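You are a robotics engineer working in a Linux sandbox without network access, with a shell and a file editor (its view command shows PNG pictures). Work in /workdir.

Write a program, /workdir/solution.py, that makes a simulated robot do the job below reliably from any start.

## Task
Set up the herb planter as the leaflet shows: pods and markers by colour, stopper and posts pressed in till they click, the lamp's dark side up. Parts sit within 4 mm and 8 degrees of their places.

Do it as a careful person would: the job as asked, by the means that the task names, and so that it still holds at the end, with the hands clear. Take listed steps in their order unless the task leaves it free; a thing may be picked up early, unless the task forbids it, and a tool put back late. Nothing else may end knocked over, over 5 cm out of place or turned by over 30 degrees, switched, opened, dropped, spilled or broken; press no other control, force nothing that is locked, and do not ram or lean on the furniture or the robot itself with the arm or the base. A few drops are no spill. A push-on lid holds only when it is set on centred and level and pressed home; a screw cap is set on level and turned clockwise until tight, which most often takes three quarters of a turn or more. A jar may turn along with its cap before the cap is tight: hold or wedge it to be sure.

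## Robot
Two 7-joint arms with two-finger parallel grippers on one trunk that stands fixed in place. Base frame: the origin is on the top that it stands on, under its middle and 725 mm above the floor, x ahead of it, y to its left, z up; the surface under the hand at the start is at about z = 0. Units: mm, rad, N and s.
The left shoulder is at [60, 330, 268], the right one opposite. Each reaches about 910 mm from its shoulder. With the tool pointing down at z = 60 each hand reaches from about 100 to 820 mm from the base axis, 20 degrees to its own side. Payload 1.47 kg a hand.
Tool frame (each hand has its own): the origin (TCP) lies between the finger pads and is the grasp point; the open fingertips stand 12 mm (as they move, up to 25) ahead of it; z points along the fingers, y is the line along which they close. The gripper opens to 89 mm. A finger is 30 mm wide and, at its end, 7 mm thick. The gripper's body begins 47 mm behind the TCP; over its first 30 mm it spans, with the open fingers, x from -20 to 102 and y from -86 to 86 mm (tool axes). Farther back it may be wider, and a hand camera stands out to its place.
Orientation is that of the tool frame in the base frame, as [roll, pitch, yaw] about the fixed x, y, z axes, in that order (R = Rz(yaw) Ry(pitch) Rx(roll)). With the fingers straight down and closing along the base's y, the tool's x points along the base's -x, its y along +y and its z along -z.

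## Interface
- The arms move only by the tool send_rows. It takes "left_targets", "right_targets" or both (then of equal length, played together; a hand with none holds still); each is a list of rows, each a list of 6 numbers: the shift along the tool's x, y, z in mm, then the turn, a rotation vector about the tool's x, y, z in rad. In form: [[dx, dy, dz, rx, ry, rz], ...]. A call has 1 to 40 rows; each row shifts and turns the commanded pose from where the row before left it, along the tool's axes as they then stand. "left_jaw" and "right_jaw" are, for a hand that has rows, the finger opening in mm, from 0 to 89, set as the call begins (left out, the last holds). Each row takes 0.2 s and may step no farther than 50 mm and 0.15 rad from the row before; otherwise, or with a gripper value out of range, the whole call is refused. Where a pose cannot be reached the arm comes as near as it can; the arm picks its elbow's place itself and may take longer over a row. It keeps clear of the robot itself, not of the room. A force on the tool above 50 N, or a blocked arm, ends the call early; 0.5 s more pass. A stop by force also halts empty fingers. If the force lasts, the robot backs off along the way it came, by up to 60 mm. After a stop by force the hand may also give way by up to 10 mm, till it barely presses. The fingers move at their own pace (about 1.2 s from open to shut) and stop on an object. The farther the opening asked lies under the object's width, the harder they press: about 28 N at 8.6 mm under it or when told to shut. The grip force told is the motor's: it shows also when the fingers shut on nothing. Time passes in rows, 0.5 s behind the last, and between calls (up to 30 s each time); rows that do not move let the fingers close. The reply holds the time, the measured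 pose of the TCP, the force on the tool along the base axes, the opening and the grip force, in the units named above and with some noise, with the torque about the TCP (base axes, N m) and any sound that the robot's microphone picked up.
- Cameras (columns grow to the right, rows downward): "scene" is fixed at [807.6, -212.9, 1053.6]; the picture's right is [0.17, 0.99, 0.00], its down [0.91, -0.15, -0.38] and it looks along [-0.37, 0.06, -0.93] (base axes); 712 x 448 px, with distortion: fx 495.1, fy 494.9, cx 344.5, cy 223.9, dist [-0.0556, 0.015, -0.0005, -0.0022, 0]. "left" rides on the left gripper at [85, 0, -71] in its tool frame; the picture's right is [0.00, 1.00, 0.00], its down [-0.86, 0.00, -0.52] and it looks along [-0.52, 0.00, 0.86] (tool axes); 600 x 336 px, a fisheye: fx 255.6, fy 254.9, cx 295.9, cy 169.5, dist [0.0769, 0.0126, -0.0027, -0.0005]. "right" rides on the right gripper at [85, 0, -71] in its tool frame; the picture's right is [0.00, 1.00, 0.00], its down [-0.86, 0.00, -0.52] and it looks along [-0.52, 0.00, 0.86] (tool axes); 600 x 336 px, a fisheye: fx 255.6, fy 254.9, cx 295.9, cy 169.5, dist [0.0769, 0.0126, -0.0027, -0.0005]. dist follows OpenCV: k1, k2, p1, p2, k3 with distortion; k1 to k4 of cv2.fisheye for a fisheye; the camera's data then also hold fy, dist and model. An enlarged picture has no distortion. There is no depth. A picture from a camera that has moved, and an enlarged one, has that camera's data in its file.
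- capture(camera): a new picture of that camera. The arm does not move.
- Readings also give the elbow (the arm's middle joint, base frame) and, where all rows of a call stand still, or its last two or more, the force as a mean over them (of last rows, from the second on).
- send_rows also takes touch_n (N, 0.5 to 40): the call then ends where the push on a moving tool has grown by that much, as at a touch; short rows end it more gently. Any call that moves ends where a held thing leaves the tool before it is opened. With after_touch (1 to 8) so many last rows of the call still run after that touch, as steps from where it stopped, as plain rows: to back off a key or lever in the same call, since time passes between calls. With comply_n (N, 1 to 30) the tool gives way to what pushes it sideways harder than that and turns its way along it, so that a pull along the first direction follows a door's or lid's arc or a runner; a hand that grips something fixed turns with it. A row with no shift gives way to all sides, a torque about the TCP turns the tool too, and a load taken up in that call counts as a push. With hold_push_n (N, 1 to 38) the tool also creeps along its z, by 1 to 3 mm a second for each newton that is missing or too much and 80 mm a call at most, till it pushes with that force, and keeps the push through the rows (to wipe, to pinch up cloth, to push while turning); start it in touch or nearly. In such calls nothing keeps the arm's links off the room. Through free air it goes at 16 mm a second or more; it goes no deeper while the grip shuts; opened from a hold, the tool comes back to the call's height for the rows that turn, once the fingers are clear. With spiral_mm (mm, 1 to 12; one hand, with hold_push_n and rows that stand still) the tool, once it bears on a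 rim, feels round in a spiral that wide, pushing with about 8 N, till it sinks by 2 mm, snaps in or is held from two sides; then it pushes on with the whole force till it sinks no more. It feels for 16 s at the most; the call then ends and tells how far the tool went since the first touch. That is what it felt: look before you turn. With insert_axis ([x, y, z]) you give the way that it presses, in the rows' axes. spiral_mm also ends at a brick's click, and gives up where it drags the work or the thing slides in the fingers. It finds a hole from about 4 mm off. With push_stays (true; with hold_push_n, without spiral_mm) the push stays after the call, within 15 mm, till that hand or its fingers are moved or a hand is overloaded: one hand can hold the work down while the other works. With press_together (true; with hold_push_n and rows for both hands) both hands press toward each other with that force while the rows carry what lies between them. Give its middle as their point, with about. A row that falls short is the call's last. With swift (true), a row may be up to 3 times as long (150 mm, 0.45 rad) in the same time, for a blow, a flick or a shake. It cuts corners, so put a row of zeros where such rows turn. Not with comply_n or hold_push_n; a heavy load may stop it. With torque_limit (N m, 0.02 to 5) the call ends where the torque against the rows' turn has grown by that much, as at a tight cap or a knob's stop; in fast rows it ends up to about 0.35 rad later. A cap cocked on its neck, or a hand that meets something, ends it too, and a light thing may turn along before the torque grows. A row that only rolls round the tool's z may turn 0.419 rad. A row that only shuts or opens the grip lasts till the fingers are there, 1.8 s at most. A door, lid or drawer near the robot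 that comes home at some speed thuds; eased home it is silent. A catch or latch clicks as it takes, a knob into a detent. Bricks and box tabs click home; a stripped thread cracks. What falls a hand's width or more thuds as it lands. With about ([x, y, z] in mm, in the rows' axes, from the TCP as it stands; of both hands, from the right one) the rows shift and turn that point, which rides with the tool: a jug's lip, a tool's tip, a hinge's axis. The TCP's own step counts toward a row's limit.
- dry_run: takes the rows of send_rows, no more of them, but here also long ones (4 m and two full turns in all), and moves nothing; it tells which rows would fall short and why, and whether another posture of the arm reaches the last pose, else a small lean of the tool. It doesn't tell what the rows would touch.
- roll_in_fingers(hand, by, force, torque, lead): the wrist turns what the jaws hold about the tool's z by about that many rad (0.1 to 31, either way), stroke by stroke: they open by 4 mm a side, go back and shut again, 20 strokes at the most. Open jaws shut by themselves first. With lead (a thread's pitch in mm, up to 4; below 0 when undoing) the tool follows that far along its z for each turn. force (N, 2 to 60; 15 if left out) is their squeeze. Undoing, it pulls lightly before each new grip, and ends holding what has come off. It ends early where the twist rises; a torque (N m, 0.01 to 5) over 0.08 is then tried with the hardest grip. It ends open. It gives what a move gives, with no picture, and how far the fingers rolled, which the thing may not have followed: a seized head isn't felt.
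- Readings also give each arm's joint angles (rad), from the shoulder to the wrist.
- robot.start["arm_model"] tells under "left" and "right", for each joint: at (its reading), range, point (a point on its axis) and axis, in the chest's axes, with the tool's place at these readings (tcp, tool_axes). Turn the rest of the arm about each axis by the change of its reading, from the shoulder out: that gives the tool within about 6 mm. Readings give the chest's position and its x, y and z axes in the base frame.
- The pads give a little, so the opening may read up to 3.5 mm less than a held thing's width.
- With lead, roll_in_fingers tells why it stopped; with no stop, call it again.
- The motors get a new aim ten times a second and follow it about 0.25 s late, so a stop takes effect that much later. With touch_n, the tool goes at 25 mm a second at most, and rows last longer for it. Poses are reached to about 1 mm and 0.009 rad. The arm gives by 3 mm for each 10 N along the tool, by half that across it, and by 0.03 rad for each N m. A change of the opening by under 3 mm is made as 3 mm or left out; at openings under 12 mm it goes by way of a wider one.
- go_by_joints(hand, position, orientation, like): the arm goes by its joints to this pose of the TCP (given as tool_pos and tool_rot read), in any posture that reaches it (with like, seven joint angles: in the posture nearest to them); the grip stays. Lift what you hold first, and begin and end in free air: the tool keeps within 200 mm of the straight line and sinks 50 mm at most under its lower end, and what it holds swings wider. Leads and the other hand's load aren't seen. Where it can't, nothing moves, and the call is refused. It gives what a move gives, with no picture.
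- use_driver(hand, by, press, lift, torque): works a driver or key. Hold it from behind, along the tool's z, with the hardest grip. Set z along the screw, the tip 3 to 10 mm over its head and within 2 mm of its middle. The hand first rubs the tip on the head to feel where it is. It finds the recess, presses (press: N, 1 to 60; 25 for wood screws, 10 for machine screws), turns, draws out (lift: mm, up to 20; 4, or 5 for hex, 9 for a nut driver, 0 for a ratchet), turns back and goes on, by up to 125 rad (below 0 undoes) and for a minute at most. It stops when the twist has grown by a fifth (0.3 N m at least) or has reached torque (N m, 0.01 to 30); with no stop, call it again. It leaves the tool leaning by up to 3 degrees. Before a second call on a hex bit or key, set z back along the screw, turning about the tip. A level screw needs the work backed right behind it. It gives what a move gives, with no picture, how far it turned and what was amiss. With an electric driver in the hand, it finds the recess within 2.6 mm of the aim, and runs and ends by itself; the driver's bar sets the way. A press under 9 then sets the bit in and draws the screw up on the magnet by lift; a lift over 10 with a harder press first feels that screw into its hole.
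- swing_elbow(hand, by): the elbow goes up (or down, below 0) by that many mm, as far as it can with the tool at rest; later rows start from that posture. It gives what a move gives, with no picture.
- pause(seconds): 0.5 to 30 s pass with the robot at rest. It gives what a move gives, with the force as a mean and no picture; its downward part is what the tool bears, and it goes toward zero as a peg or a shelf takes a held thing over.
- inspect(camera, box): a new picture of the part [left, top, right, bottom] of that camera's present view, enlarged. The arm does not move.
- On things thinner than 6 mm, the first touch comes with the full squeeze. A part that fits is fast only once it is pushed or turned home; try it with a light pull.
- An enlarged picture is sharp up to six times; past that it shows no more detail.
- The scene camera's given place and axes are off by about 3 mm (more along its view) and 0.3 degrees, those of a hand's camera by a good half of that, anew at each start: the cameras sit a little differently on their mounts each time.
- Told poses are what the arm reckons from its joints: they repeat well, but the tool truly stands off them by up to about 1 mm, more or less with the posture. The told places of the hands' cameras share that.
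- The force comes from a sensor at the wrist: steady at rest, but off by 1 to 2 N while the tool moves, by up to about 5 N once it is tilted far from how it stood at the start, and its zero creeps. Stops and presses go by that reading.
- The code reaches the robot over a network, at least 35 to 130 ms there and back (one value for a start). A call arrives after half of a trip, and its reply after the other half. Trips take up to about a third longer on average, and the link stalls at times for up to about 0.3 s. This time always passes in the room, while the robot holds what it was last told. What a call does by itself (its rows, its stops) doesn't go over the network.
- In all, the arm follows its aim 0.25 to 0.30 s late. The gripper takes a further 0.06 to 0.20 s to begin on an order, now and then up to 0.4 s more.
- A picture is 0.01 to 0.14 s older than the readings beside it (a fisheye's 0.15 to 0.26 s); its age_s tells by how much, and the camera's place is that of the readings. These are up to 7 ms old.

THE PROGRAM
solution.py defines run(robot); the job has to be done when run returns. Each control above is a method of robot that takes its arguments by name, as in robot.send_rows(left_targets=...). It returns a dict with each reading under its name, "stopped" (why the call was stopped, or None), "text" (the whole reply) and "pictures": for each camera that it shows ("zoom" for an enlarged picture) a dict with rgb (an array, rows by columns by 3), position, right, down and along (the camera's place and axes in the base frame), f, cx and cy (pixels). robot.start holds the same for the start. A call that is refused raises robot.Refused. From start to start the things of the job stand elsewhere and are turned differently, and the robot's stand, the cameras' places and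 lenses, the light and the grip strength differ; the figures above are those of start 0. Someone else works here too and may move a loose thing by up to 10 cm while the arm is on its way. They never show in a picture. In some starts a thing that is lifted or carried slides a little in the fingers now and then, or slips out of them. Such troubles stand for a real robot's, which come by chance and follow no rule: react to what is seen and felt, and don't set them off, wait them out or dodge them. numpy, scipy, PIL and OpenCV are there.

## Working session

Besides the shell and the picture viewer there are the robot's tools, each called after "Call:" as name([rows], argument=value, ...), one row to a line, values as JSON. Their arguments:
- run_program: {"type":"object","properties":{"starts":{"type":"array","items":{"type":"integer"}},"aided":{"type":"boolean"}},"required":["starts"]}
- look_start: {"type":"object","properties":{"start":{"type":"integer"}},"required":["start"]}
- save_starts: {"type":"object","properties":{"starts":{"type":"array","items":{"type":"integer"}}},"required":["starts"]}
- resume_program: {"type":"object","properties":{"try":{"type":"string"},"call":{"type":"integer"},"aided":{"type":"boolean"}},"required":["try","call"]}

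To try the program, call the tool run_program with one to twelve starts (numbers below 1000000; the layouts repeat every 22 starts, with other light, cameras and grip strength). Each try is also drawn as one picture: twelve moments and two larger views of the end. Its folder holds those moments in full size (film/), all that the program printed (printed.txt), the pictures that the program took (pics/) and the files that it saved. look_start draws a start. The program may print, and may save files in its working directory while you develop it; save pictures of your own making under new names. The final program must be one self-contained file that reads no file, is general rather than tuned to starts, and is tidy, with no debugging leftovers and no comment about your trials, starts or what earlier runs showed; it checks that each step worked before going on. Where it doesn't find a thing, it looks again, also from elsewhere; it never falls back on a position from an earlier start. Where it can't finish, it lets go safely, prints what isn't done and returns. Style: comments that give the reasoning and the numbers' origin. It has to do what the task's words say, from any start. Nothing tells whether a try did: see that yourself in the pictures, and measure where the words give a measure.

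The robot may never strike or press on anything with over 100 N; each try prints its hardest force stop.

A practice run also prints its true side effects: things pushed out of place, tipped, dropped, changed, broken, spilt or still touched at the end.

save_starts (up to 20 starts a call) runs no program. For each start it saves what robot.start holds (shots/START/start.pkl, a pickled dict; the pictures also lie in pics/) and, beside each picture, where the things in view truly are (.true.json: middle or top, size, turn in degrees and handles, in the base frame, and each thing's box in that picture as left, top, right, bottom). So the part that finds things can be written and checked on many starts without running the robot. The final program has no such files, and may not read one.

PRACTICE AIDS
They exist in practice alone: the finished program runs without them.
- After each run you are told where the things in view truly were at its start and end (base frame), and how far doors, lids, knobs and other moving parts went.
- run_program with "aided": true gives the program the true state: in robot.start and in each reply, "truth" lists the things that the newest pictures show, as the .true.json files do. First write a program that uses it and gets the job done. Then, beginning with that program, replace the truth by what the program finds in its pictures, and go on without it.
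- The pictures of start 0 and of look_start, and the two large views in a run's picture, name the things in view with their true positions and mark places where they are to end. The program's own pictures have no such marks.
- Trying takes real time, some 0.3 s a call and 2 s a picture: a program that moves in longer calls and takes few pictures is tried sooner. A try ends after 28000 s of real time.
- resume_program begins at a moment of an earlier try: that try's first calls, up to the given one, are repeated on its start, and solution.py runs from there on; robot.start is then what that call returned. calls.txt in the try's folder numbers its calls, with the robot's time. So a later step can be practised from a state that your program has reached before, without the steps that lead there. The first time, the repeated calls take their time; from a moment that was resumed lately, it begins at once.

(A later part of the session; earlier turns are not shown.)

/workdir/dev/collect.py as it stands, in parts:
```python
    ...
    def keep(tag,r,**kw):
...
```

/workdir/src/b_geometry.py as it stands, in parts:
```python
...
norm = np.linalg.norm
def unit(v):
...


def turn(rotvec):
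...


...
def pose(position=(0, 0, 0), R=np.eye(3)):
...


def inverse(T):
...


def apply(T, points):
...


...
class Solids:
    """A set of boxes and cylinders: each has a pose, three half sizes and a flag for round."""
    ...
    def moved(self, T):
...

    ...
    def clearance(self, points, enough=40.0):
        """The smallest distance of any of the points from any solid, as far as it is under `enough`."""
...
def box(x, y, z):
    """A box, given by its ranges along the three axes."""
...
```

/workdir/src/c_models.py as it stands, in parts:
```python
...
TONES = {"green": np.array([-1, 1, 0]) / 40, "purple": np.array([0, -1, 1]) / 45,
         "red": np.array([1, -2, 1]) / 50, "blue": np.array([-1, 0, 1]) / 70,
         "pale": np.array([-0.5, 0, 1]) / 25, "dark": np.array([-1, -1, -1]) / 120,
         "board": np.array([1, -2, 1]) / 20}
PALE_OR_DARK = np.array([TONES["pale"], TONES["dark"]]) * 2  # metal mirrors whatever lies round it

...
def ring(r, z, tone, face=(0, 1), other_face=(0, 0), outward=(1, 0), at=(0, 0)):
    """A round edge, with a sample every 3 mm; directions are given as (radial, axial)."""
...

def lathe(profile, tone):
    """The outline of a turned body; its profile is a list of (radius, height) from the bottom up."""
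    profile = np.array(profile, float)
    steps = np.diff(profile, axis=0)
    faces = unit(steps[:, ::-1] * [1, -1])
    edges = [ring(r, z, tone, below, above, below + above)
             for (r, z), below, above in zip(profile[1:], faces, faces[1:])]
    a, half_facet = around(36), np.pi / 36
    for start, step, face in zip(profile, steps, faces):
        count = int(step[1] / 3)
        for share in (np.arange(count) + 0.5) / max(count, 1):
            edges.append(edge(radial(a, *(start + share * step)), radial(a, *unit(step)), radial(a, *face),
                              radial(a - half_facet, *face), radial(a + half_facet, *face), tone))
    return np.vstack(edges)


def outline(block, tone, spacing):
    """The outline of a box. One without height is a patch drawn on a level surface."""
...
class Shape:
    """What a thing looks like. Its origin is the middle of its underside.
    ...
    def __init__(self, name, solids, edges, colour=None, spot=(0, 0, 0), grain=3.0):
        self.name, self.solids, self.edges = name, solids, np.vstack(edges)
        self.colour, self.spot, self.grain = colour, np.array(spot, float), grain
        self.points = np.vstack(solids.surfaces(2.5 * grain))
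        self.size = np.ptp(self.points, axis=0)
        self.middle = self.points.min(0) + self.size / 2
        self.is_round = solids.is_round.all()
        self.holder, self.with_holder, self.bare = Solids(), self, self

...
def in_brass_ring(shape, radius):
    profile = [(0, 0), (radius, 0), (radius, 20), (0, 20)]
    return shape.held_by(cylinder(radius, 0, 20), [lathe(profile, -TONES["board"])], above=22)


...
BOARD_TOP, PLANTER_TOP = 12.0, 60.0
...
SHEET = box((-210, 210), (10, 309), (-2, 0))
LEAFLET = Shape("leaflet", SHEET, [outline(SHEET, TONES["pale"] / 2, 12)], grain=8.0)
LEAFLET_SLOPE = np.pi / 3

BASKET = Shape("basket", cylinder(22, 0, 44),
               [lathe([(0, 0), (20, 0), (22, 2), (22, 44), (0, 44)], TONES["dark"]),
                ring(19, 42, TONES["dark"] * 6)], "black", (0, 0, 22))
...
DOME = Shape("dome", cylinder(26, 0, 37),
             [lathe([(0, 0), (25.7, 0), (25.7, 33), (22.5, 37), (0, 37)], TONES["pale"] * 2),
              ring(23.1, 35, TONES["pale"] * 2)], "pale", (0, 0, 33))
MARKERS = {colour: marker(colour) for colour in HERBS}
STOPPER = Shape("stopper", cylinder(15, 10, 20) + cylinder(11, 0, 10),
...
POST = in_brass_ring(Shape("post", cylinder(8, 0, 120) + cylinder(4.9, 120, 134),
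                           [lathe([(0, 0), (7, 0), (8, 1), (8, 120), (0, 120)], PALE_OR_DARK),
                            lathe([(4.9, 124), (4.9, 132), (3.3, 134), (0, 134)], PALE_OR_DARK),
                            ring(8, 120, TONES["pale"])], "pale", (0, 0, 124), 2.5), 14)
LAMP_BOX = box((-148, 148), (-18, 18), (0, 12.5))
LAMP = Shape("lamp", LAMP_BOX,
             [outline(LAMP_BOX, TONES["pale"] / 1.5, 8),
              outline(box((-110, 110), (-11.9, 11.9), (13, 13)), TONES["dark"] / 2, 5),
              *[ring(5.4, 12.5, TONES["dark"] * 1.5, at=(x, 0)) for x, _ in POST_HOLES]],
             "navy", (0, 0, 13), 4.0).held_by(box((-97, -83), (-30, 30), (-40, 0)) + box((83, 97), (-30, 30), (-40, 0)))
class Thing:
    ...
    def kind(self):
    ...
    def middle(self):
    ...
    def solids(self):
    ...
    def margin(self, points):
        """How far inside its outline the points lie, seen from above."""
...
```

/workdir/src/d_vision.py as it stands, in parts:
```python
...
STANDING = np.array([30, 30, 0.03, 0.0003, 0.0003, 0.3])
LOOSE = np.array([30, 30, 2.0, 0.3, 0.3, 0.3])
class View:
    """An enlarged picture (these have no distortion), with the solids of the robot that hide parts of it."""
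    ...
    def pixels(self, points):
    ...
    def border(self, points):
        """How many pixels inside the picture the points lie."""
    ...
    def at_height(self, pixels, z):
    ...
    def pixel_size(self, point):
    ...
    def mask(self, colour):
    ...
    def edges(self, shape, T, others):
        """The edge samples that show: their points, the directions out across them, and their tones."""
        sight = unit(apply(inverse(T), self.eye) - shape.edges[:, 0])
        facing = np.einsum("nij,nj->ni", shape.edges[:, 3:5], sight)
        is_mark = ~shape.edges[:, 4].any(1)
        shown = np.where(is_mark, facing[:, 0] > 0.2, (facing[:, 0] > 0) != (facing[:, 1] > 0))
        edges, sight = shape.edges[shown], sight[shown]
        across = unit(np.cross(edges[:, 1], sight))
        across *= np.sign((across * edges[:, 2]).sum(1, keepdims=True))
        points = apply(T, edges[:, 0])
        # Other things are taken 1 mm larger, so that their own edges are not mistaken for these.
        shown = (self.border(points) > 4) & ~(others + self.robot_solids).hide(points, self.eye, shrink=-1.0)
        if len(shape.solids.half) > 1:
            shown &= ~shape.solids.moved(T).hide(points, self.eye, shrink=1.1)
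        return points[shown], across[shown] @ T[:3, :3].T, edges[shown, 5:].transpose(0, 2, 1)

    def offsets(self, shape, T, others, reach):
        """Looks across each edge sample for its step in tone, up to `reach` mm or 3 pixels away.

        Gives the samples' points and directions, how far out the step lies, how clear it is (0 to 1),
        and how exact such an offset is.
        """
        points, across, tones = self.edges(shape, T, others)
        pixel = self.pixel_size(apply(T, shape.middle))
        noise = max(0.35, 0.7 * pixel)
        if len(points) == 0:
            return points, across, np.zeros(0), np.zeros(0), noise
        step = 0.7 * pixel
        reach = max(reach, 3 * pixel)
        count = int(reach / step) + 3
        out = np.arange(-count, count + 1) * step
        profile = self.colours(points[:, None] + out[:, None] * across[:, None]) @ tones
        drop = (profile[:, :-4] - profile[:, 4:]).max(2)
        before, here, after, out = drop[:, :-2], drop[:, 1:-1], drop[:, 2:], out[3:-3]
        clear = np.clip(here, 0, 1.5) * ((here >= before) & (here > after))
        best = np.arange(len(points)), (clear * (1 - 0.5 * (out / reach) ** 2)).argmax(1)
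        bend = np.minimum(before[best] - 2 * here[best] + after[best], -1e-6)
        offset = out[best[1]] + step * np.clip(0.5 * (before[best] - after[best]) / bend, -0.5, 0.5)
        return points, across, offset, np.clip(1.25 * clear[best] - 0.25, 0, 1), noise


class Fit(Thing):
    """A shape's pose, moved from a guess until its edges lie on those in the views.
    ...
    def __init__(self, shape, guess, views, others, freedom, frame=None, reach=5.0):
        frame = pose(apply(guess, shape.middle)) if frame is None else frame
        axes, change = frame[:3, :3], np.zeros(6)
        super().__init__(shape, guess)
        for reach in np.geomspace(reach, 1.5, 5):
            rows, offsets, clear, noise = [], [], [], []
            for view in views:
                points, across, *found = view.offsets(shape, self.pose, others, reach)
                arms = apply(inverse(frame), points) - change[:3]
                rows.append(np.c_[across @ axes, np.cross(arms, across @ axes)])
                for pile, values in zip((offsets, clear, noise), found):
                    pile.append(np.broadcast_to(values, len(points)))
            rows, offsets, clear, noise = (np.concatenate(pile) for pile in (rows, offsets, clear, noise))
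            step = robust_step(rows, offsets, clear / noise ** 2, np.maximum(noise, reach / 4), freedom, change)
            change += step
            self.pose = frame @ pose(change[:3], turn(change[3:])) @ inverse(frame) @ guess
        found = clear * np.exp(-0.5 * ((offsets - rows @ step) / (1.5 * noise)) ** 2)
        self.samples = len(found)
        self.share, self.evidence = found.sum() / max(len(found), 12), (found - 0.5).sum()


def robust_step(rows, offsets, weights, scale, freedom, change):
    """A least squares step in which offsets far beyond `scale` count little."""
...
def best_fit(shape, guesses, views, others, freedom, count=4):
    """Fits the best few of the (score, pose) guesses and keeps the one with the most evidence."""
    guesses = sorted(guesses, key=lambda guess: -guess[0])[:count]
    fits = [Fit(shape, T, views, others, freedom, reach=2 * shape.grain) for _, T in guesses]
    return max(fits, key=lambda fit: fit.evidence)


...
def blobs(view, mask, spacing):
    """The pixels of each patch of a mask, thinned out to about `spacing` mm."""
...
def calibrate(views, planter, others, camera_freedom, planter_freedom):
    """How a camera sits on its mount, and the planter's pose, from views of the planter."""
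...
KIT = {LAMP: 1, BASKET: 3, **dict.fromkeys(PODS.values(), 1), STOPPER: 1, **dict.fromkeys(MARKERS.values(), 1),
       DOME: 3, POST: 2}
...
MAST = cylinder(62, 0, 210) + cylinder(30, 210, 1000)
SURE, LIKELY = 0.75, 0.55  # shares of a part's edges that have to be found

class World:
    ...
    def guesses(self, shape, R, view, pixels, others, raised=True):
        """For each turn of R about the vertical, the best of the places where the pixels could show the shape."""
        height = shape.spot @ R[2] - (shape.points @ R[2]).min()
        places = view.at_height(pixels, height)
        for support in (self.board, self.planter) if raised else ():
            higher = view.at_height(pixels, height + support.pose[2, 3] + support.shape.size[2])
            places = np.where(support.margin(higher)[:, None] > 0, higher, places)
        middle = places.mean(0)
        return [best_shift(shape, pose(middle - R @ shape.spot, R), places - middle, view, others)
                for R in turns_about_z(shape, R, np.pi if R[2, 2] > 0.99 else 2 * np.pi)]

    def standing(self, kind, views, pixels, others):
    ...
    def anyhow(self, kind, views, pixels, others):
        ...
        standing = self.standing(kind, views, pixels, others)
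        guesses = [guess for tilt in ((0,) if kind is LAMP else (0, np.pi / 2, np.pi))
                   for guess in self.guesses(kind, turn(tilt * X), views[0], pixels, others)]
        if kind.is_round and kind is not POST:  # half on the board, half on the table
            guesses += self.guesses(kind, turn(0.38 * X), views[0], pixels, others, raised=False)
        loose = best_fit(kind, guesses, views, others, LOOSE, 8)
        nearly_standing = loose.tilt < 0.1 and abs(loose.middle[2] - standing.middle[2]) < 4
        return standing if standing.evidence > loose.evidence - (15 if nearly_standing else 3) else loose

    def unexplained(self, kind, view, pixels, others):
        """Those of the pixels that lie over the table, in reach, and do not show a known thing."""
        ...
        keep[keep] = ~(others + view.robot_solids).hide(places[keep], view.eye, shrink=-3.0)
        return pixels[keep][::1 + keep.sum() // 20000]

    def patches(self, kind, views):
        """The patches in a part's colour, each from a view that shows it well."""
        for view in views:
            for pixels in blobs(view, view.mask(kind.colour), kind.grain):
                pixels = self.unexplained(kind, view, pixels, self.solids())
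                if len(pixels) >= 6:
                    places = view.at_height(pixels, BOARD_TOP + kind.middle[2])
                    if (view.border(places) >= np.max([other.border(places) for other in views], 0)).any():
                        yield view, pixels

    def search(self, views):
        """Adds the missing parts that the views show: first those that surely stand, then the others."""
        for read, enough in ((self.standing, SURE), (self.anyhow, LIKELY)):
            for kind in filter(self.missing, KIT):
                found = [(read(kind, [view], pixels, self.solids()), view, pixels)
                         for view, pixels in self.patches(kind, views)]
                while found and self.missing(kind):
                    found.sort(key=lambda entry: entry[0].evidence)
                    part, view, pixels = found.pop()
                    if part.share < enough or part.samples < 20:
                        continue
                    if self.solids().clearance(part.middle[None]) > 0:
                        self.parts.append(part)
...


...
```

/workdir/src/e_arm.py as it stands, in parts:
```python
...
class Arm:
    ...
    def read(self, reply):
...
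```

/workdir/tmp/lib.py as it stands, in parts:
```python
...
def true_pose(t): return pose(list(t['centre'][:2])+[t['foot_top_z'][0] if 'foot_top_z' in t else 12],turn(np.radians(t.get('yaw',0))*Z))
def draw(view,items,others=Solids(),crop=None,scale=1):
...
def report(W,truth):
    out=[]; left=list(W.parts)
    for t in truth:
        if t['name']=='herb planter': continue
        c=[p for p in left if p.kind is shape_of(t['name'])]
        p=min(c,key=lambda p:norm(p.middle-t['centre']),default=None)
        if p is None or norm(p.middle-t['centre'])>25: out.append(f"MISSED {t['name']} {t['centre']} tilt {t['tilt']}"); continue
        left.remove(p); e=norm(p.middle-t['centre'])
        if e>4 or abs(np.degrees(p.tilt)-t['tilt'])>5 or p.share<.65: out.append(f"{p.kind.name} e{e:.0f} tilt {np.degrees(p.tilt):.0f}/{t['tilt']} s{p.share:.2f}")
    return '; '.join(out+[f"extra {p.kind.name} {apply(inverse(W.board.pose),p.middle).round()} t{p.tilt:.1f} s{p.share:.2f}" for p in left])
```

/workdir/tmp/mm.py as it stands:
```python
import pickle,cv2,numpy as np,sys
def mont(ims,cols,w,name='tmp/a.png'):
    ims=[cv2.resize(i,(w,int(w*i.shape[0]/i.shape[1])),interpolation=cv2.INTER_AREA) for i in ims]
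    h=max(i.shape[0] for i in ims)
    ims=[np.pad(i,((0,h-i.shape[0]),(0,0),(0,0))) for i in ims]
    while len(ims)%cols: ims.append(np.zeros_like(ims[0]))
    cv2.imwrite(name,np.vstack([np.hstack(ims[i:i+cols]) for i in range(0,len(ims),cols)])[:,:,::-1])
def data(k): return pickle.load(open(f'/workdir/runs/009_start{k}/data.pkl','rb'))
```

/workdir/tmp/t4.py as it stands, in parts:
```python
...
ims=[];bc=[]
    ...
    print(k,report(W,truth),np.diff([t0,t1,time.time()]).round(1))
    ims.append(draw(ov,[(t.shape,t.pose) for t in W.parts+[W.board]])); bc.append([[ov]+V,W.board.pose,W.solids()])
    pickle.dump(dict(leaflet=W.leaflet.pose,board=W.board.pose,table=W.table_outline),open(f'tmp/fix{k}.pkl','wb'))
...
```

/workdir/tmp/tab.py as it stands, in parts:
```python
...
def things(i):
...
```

View /workdir/tmp/a.png

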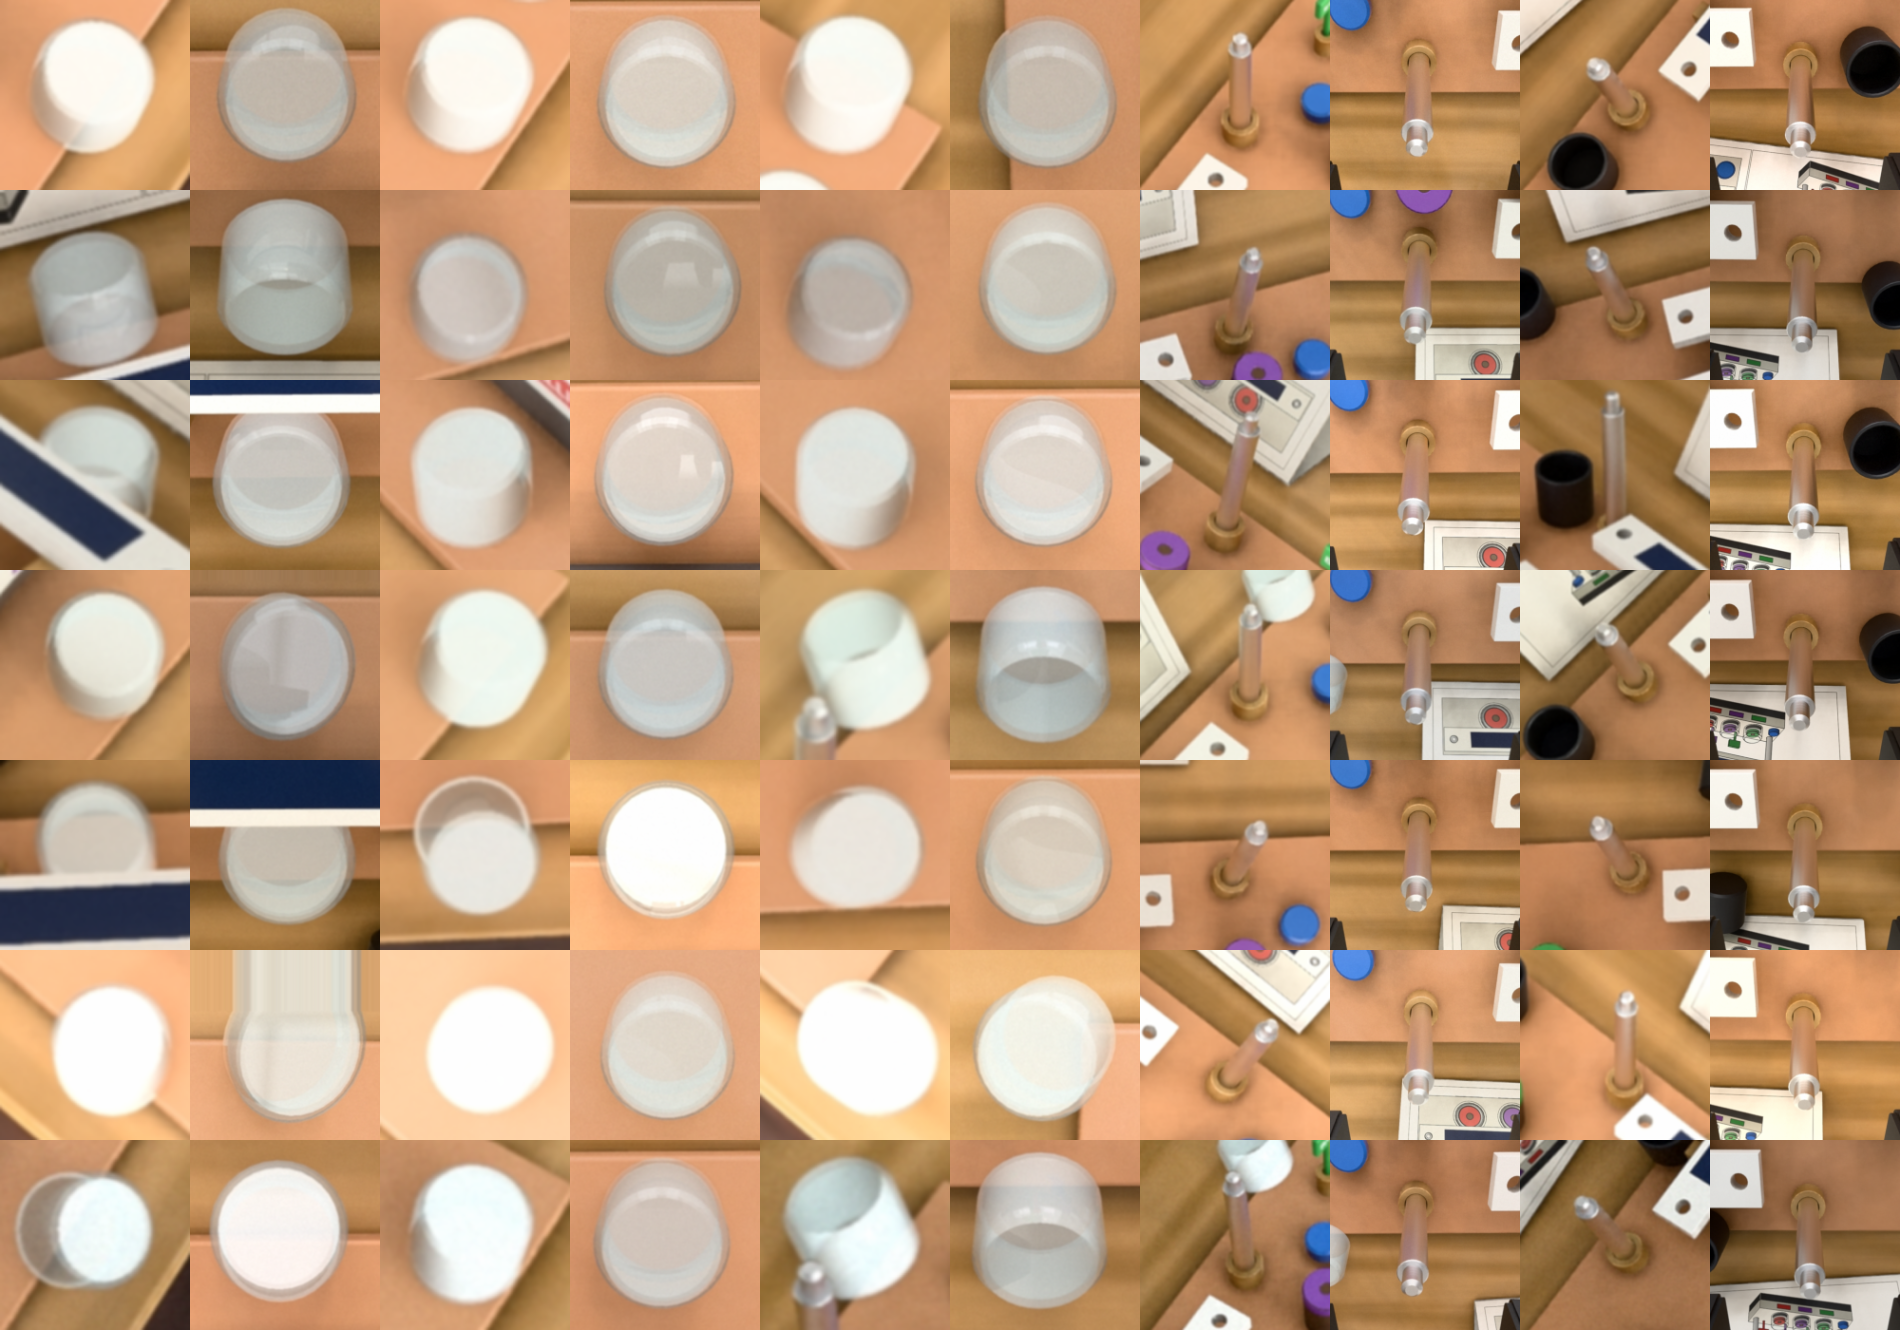

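```bash
cd /workdir && python3 - <<'E'
s=open('src/c_models.py').read()
s=s.replace('''              ring(23.1, 35, TONES["pale"] * 2)], "pale", (0, 0, 33))''','''              lathe([(0, 0), (23.2, 0), (23.2, 34), (0, 34)], TONES["pale"] * 2)], "pale", (0, 0, 30))''').replace('''(22.5, 37), (0, 37)], TONES["pale"] * 2)''','''(22.5, 37), (0, 37)], TONES["pale"] * 3)''')
s=s.replace('''[lathe(profile, -TONES["board"])]''','''[lathe(profile, [-TONES["board"], TONES["dark"] * 2.5])]''')
s=s.replace('''PALE_OR_DARK = np.array([TONES["pale"], TONES["dark"]]) * 2''','''PALE_OR_DARK = np.array([TONES["pale"], TONES["dark"]]) * 2.5''')
s=s.replace('''LEAFLET = Shape("leaflet", SHEET, [outline(SHEET, TONES["pale"] / 2, 12)], grain=8.0)
LEAFLET_SLOPE = np.pi / 3
''','''LEAFLET_SLOPE = np.pi / 3
LEAFLET_FOOT = box((-210, 210), (0, 190), (0, 6)).moved(pose(R=turn(-LEAFLET_SLOPE * X)))
LEAFLET = Shape("leaflet", SHEET + LEAFLET_FOOT, [outline(SHEET, TONES["pale"] / 2, 12)], grain=8.0)
''')
open('src/c_models.py','w').write(s)
s=open('src/d_vision.py').read()
s=s.replace('''        for support in (self.board, self.planter) if raised else ():
            higher = view.at_height(pixels, height + support.pose[2, 3] + support.shape.size[2])
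            places = np.where(support.margin(higher)[:, None] > 0, higher, places)
''','''        if level:
            higher = view.at_height(pixels, height + BOARD_TOP)
            places = np.where(self.board.margin(higher)[:, None] > 0, higher, places)
        else:
            places = places[np.abs(self.board.margin(places) + 15) < 25]
        if len(places) == 0:
            return []
''').replace('raised=','level=')
s=s.replace('''        guesses = [guess for tilt in ((0,) if kind is LAMP else (0, np.pi / 2, np.pi))
                   for guess in self.guesses(kind, turn(tilt * X), views[0], pixels, others)]
        if kind.is_round and kind is not POST:  # half on the board, half on the table
''','''        squat = kind.with_holder is kind
        tilts = (0, np.pi / 2, np.pi) if squat else (0,) if kind is LAMP else (np.pi / 2,)
        guesses = [guess for tilt in tilts for guess in self.guesses(kind, turn(tilt * X), views[0], pixels, others)]
        if squat:  # half on the board, half on the table
''')
s=s.replace('''        loose = best_fit(kind, guesses, views, others, LOOSE, 8)
        nearly_standing = loose.tilt < 0.1 and abs(loose.middle[2] - standing.middle[2]) < 4
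        return standing if standing.evidence > loose.evidence - (15 if nearly_standing else 3) else loose
''','''        loose = best_fit(kind, guesses, views, others, LOOSE, 10)
        nearly_standing = loose.tilt < 0.15 and abs(loose.middle[2] - standing.middle[2]) < 4
        return standing if standing.merit > loose.merit - (20 if nearly_standing else 4) else loose
''')
s=s.replace('''(found - 0.5).sum()
''','''(found - 0.5).sum()
        # A cylinder's outline is much the same either way up, so a fallen pose has to be clearly better.
        self.merit = self.evidence - (0.04 * self.samples + 3) * max(0.0, self.tilt - 0.6)
''').replace("return max(fits, key=lambda fit: fit.evidence)","return max(fits, key=lambda fit: fit.merit)").replace("entry[0].evidence","entry[0].merit")
open('src/d_vision.py','w').write(s)
s=open('tmp/lib.py').read().replace('s{p.share:.2f}','s{p.share:.2f}/{p.samples}')
open('tmp/lib.py','w').write(s)
E
sed -i '/^tune/d' tmp/t4.py; python3 tmp/t4.py
```

```text
0 MISSED seedling dome [474.0, 12.0, 31.0] tilt 0; basket e2 tilt 73/90 s0.60/70; dome e1 tilt 0/0 s0.58/141; dome e1 tilt 0/0 s0.56/141; post e0 tilt 0/0 s0.65/130; extra dome [ 56. 202.  26.] t1.5 s0.58/56; extra post [199. 114.  79.] t0.0 s0.71/128 [ 1.8 11.3]
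1 dome e2 tilt 0/0 s0.61/101; dome e1 tilt 0/0 s0.59/141; dome e1 tilt 24/23 s0.56/142; stopper e2 tilt 18/0 s0.73/44; extra post [-206.  644.    8.] t1.4 s0.72/114 [1.1 7.3]
3 dome e2 tilt 20/27 s0.61/136; MISSED seedling dome [541.0, 189.0, 31.0] tilt 0; MISSED seedling dome [629.0, 25.0, 31.0] tilt 0; post e1 tilt 0/0 s0.59/128; extra dome [185. 222.  26.] t1.7 s0.69/60; extra post [200. 114.  79.] t0.0 s0.66/127 [1.3 9.7]
4 basket e3 tilt 0/0 s0.65/108; MISSED seedling dome [366.0, 9.0, 31.0] tilt 0; basket e3 tilt 0/0 s0.64/109; MISSED seedling dome [629.0, 31.0, 31.0] tilt 0; basket e2 tilt 0/0 s0.65/108; MISSED seedling dome [634.0, 193.0, 31.0] tilt 0; extra dome [-203.  233.   26.] t1.9 s0.90/51; extra dome [340. 412.  26.] t1.3 s0.72/34; extra dome [-771.  -68.   26.] t1.2 s0.62/35; extra post [-274.  197.    8.] t1.5 s0.88/104 [0.9 7.5]
9 MISSED seedling dome [589.0, -8.0, 27.0] tilt 24; dome e2 tilt 12/22 s0.56/141; MISSED seedling dome [409.0, 100.0, 31.0] tilt 0; post e0 tilt 0/0 s0.60/129; extra dome [-281.  254.   26.] t1.7 s0.67/62; extra dome [-68. 242.  26.] t1.5 s0.74/60; extra post [200. 114.  79.] t0.0 s0.65/129 [ 1.4 10.3]
14 dome e2 tilt 32/16 s0.57/141; dome e4 tilt 14/0 s0.76/141; MISSED seedling dome [667.0, -165.0, 26.0] tilt 19; MISSED lamp post [380.0, -330.0, 79.0] tilt 0; extra dome [273. 222.  26.] t1.6 s0.66/59; extra post [200. 114.  79.] t0.0 s0.61/129 [0.8 6.2]
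16 dome e1 tilt 16/20 s0.64/126; dome e4 tilt 13/0 s0.60/141; MISSED seedling dome [626.0, -69.0, 31.0] tilt 0; MISSED lamp post [380.0, -230.0, 79.0] tilt 0; extra post [200. 114.  79.] t0.0 s0.77/129; extra dome [169. 187.  27.] t0.4 s0.62/46 [1.3 9.7]
17 basket e6 tilt 23/21 s0.81/110; dome e1 tilt 0/0 s0.56/92; MISSED seedling dome [624.0, 283.0, 31.0] tilt 0; basket e1 tilt 90/90 s0.63/70; MISSED seedling dome [660.0, 127.0, 28.0] tilt 26; MISSED lamp post [380.0, -180.0, 79.0] tilt 0; extra dome [-219.  251.   26.] t1.6 s0.60/53; extra post [200. 114.  79.] t0.0 s0.66/130; extra post [165. 159.   8.] t1.5 s0.62/86 [0.7 7. ]
18 dome e2 tilt 0/0 s0.58/110; dome e5 tilt 13/0 s0.60/142; MISSED seedling dome [533.0, 352.0, 31.0] tilt 0; extra post [199. 113.  79.] t0.0 s0.80/129 [1.  8.2]
19 MISSED seedling dome [571.0, 67.0, 31.0] tilt 0; MISSED seedling dome [629.0, 149.0, 31.0] tilt 0; dome e5 tilt 3/0 s0.57/141; post e1 tilt 0/0 s0.64/127; extra dome [249. 253.  26.] t1.5 s0.58/59; extra post [200. 114.  79.] t0.0 s0.70/127 [0.7 8.6]
20 MISSED seedling dome [608.0, 162.0, 31.0] tilt 0; MISSED seedling dome [661.0, 309.0, 25.0] tilt 16; MISSED seedling dome [656.0, -46.0, 31.0] tilt 0; post e1 tilt 0/0 s0.61/122; extra dome [201. 210.  26.] t1.5 s0.72/61; extra dome [-182.  228.   26.] t1.7 s0.74/51; extra post [200. 115.  79.] t0.0 s0.69/127 [ 0.9 10.2]
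21 MISSED seedling dome [355.0, 246.0, 31.0] tilt 0; dome e2 tilt 14/20 s0.63/142; dome e4 tilt 43/28 s0.56/143; MISSED lamp post [512.0, -254.0, 79.0] tilt 0; extra post [199. 114.  79.] t0.0 s0.65/127; extra post [ 382. -211.    8.] t1.5 s0.70/76 [ 1. 10.]
```

```bash
cd /workdir && python3 - <<'E'
s=open('src/c_models.py').read()
s=s.replace('''self.name, self.solids, self.edges = name, solids, np.vstack(edges)
''','''self.name, self.solids = name, solids
        self.edges = self.edges_from_afar = np.vstack(edges)
''')
s=s.replace('''MARKERS = {''','''# From afar the two faces of its clear wall blur into one outline.
DOME.edges_from_afar = lathe([(0, 0), (24.1, 0), (24.1, 33), (22, 36), (0, 36)], TONES["pale"] * 1.5)
MARKERS = {''')
open('src/c_models.py','w').write(s)
s=open('src/d_vision.py').read()
a=s.index('        sight = unit('); b=s.index('        across = unit(')
s=s[:a]+'''        pixel = self.pixel_size(apply(T, shape.middle))
        edges = shape.edges if pixel < 0.55 else shape.edges_from_afar
        sight = unit(apply(inverse(T), self.eye) - edges[:, 0])
        facing = np.einsum("nij,nj->ni", edges[:, 3:5], sight)
        shown = np.where(edges[:, 4].any(1), (facing[:, 0] > 0) != (facing[:, 1] > 0), facing[:, 0] > 0.2)
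        edges, sight = edges[shown], sight[shown]
'''+s[b:]
s=s.replace('taken 1 mm larger','taken a little larger').replace('self.eye, shrink=-1.0)','self.eye, -3 * pixel)')
s=s.replace('''        for read, enough in ((self.standing, SURE), (self.anyhow, LIKELY)):
            for kind in filter(self.missing, KIT):
''','''        in_holders = [kind for kind in KIT if kind.with_holder is not kind]
        for read, kinds, enough in ((self.standing, KIT, SURE), (self.standing, in_holders, LIKELY),
                                    (self.anyhow, KIT, LIKELY)):
            for kind in filter(self.missing, kinds):
''').replace("if self.solids().clearance(part.middle[None]) > 0:","if self.solids().clearance(apply(part.pose, 0.8 * kind.points + 0.2 * kind.middle)) > 0:").replace("SURE, LIKELY = 0.75, 0.55","SURE, LIKELY = 0.75, 0.5")
open('src/d_vision.py','w').write(s)
s=open('tmp/t4.py').read()
s=s.replace("    ims.append(","""    for t in truth:
        if 'post' in t['name'] and min([norm(p.middle-t['centre']) for p in W.parts])>5:
            T=true_pose(t); v=max(V,key=lambda v:v.border(T[:3,3])); f=Fit(POST.with_holder,T,[v],W.planter.solids,STANDING); u=v.pixels(apply(f.pose,POST.spot)).astype(int)
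            print('   true post',f.share,f.samples,v.mask('pale')[u[1]-12:u[1]+12,u[0]-12:u[0]+12].sum(),v.border(apply(f.pose,POST.spot)))
    ims.append(""")
open('tmp/t4.py','w').write(s)
E
python3 tmp/t4.py
```

```text
0 basket e2 tilt 73/90 s0.60/70; post e0 tilt 0/0 s0.65/130; extra post [199. 114.  79.] t0.0 s0.71/128 [1.6 4. ]
1 stopper e2 tilt 18/0 s0.80/38; extra post [196. 113.  79.] t0.0 s0.57/111 [1.5 3.8]
3 dome e1 tilt 39/27 s0.73/64; post e1 tilt 0/0 s0.59/128; extra post [200. 114.  79.] t0.0 s0.66/126 [0.8 3.8]
4 basket e3 tilt 0/0 s0.65/108; MISSED seedling dome [366.0, 9.0, 31.0] tilt 0; basket e3 tilt 0/0 s0.64/109; dome e1 tilt 9/0 s0.76/71; basket e2 tilt 0/0 s0.65/108; extra dome [335. 414.  26.] t1.3 s0.90/23; extra post [-755.  -80.    8.] t1.7 s0.85/26 [1.4 7.9]
9 dome e1 tilt 16/22 s0.89/70; post e0 tilt 0/0 s0.60/129; extra post [200. 114.  79.] t0.0 s0.65/129 [0.8 4.6]
14 dome e4 tilt 41/16 s0.84/70; dome e3 tilt 28/19 s0.92/70; post e1 tilt 0/0 s0.55/128; extra post [200. 114.  79.] t0.0 s0.61/129 [0.8 3.6]
16 dome e4 tilt 10/0 s0.81/71; post e0 tilt 0/0 s0.57/129; extra post [200. 114.  79.] t0.0 s0.77/129 [0.8 4.4]
17 basket e6 tilt 23/21 s0.81/110; dome e2 tilt 10/0 s0.83/41; basket e1 tilt 90/90 s0.63/70; dome e3 tilt 35/26 s0.80/71; post e0 tilt 0/0 s0.52/130; extra post [200. 114.  79.] t0.0 s0.66/130 [0.6 3.2]
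18 dome e5 tilt 13/0 s0.78/53; extra post [199. 113.  79.] t0.0 s0.80/129 [0.9 4.6]
19 post e1 tilt 0/0 s0.64/127; extra post [200. 114.  79.] t0.0 s0.70/127 [0.7 3.3]
20 dome e1 tilt 11/0 s0.84/70; dome e3 tilt 29/16 s0.81/71; post e1 tilt 0/0 s0.62/121; extra post [200. 115.  79.] t0.0 s0.66/130 [0.8 4.6]
21 dome e3 tilt 40/28 s0.79/71; post e1 tilt 0/0 s0.57/130; extra post [199. 114.  79.] t0.0 s0.65/127 [0.8 4.5]
```

```bash
cd /workdir && cat > tmp/t6.py <<'E'
from lib import *
from tab import things
ims=[]
for k in (0,1,3,4,14,17,21,20):
    fs=sorted(glob.glob(f'runs/009_start{k}/pics/*.png'))
    V=[View(p,np.eye(4),Solids()) for p in map(loadpic,[f for f in fs if 'zoom' in f][:12]) if p['rgb'].shape[1]==712]
    truth=things(k);Pt=true_pose([t for t in truth if t['name']=='herb planter'][0]);Lt=true_pose([t for t in truth if t['name']=='grow lamp'][0])
    E,_=calibrate(V,Pt,Solids(),[3,3,5]+[.005]*3,[.1]*3+[.001]*3)
    for u in (-180,200):
        T=pose(apply(Lt,[u,30,-40])); v=max(V,key=lambda v:v.border(T[:3,3]+60*Z)); f=Fit(POST.with_holder,T,[v],LAMP.solids.moved(Lt),STANDING)
        ims.append(draw(v,[(f.shape,f.pose)],crop=(f.middle,62),scale=4)); print(k,round(f.share,2),end=' ')
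mont(ims,6,320)
E
python3 tmp/t6.py
```

```text
0 0.65 0 0.72 1 0.67 1 0.57 3 0.58 3 0.66 4 0.73 4 0.62 14 0.58 14 0.62 17 0.53 17 0.66 21 0.57 21 0.65 20 0.61 20 0.66 
```

View /workdir/tmp/a.png

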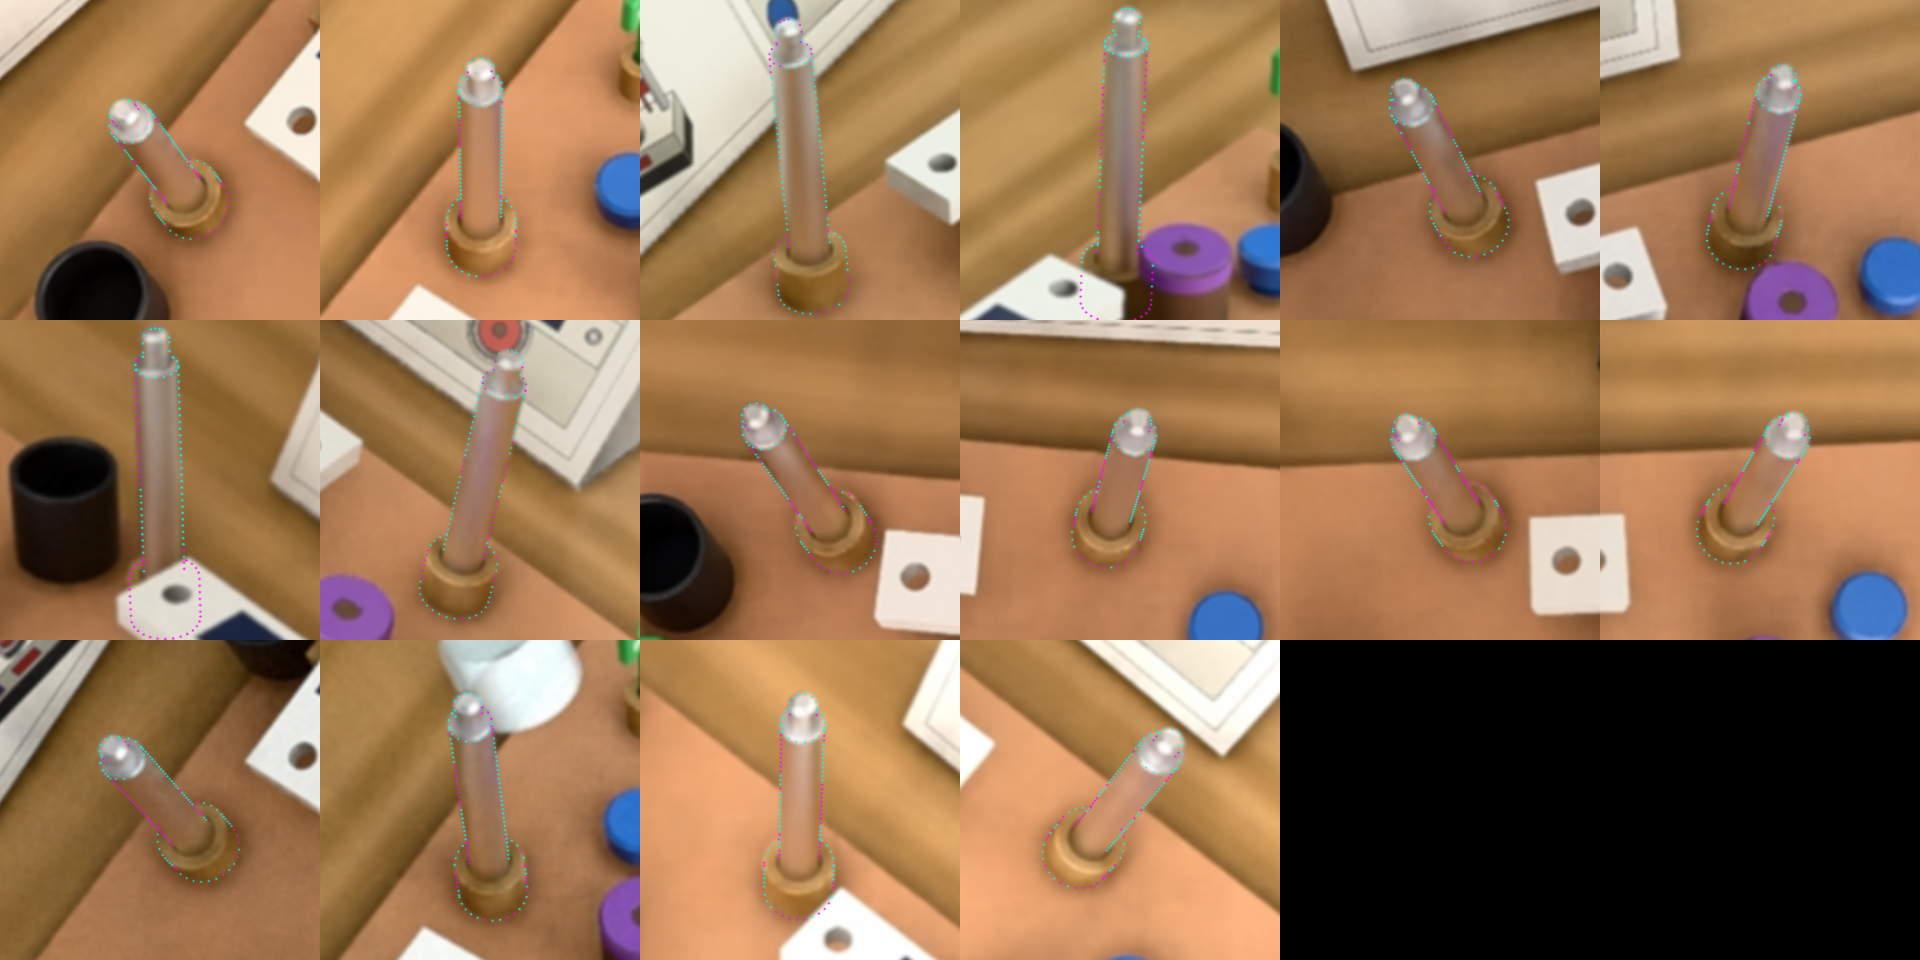

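```bash
cd /workdir && python3 - <<'E'
s=open('src/c_models.py').read()
s=s.replace('def lathe(profile, tone):','def lathe(profile, tone, spacing=3):').replace('count = int(step[1] / 3)','count = int(step[1] / spacing)')
s=s.replace('(0, 120)], PALE_OR_DARK)','(0, 120)], PALE_OR_DARK, 7)').replace('ring(8, 120, TONES["pale"])','ring(8, 120, TONES["pale"] * 2)')
open('src/c_models.py','w').write(s)
s=open('src/d_vision.py').read()
a=s.index('    def patches('); b=s.index('    def search(')
s=s[:a]+'''    def patches(self, kind, views):
        """The patches in a part's colour, each from a view that shows it well; large ones are cut up."""
        for view in views:
            for pixels in blobs(view, view.mask(kind.colour), kind.grain):
                pixels = self.unexplained(kind, view, pixels, self.solids())
                if len(pixels) < 6:
                    continue
                places = view.at_height(pixels, BOARD_TOP + kind.spot[2]) - (kind.spot - kind.middle)
                central = view.border(places) >= np.max([other.border(places) for other in views], 0)
                cells = (places - places.min(0))[:, :2] // max(90, kind.size[0]) @ [1, 100]
                for cell in np.unique(cells[central]):
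                    yield view, pixels[cells == cell]

'''+s[b:]
s=s.replace("return pixels[keep][::1 + keep.sum() // 20000]","return pixels[keep]").replace("part.samples < 20","part.samples < 24 + 12 * min(part.tilt, 1)")
open('src/d_vision.py','w').write(s)
s=open('tmp/t4.py').read()
s=s.replace("    ims.append(","""    W.parts=[p for p in W.parts if p.kind is not POST]
    F=sorted([W.standing(POST,[v],px,W.solids()) for v,px in W.patches(POST,V)],key=lambda f:-f.merit)
    print('      ',[(int(apply(inverse(W.board.pose),f.middle)[0]),round(float(f.share),2),f.samples) for f in F if f.samples>24][:6])
    ims.append(""")
open('tmp/t4.py','w').write(s)
E
python3 tmp/t4.py
```

```text
0 basket e2 tilt 73/90 s0.60/70; extra post [199. 114.  79.] t0.0 s0.72/92 [1.  4.1]
       [(199, 0.72, 92), (-180, 0.66, 93), (-51, 0.57, 35), (23, 0.51, 35), (-110, 0.48, 49), (-112, 0.45, 49)]
1 stopper e2 tilt 18/0 s0.80/38; post e1 tilt 0/0 s0.60/91; extra post [196. 113.  79.] t0.0 s0.63/77 [1.  6.4]
       [(196, 0.76, 61), (-182, 0.6, 91), (-87, 0.56, 36), (9, 0.55, 36), (9, 0.53, 36), (-141, 0.45, 88)]
3 dome e1 tilt 39/27 s0.73/64; post e1 tilt 0/0 s0.59/94; extra post [200. 114.  79.] t0.0 s0.69/89 [0.7 4.4]
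       [(199, 0.69, 89), (-179, 0.59, 94), (2, 0.56, 53), (17, 0.5, 27), (0, 0.5, 54), (66, 0.48, 37)]
4 basket e3 tilt 0/0 s0.65/108; basket e3 tilt 0/0 s0.64/109; dome e1 tilt 9/0 s0.76/71; basket e2 tilt 0/0 s0.65/108; extra post [202. 113.  79.] t0.0 s0.62/93 [0.7 5.7]
       [(-176, 0.74, 60), (-175, 0.71, 58), (201, 0.62, 93), (202, 0.6, 89), (149, 0.48, 36), (77, 0.46, 40)]
9 dome e1 tilt 16/22 s0.89/70; post e0 tilt 0/0 s0.62/94; extra post [200. 114.  79.] t0.0 s0.69/93 [0.8 5.5]
       [(199, 0.69, 93), (-179, 0.62, 94), (6, 0.59, 65), (6, 0.56, 65), (-78, 0.6, 25), (-287, 0.55, 30)]
14 dome e4 tilt 41/16 s0.84/70; dome e3 tilt 28/19 s0.92/70; post e1 tilt 0/0 s0.60/90; extra post [200. 114.  79.] t0.0 s0.64/93 [0.7 4. ]
       [(200, 0.64, 93), (-178, 0.6, 90), (93, 0.56, 48), (-35, 0.44, 53), (-21, 0.44, 53), (142, 0.38, 62)]
16 dome e4 tilt 10/0 s0.81/71; post e0 tilt 0/0 s0.59/93; extra post [200. 114.  79.] t0.0 s0.76/91 [0.8 5.9]
       [(199, 0.76, 91), (-179, 0.59, 93), (56, 0.57, 36), (55, 0.54, 37), (32, 0.49, 34), (-136, 0.44, 36)]
17 basket e6 tilt 23/21 s0.81/110; dome e2 tilt 10/0 s0.83/41; basket e1 tilt 90/90 s0.63/70; dome e3 tilt 35/26 s0.80/71; post e0 tilt 0/0 s0.58/95; extra post [200. 114.  79.] t0.0 s0.71/93 [0.6 3.6]
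       [(199, 0.71, 93), (-179, 0.58, 95), (130, 0.41, 53), (-85, 0.36, 41), (133, 0.35, 50), (-133, 0.35, 50)]
18 dome e5 tilt 13/0 s0.78/53; extra post [199. 114.  79.] t0.0 s0.82/91 [0.9 5.5]
       [(199, 0.82, 91), (-179, 0.69, 94), (-19, 0.6, 37), (-79, 0.52, 50), (91, 0.27, 28), (117, 0.35, 46)]
19 post e1 tilt 0/0 s0.65/93; extra post [200. 114.  79.] t0.0 s0.70/93 [0.6 3.6]
       [(199, 0.7, 93), (-179, 0.65, 93), (-179, 0.64, 92), (131, 0.54, 31), (107, 0.53, 33), (83, 0.49, 49)]
20 dome e1 tilt 11/0 s0.84/70; dome e3 tilt 29/16 s0.81/71; extra post [200. 115.  79.] t0.0 s0.67/91 [0.8 5.9]
       [(-179, 0.69, 85), (199, 0.67, 91), (199, 0.67, 91), (87, 0.68, 37), (87, 0.68, 35), (185, 0.61, 36)]
21 dome e3 tilt 40/28 s0.79/71; post e1 tilt 0/0 s0.61/95; extra post [199. 113.  79.] t0.0 s0.65/94 [0.8 6.2]
       [(199, 0.65, 94), (-179, 0.61, 95), (90, 0.64, 37), (-6, 0.54, 34), (-30, 0.52, 33), (-117, 0.5, 33)]
```

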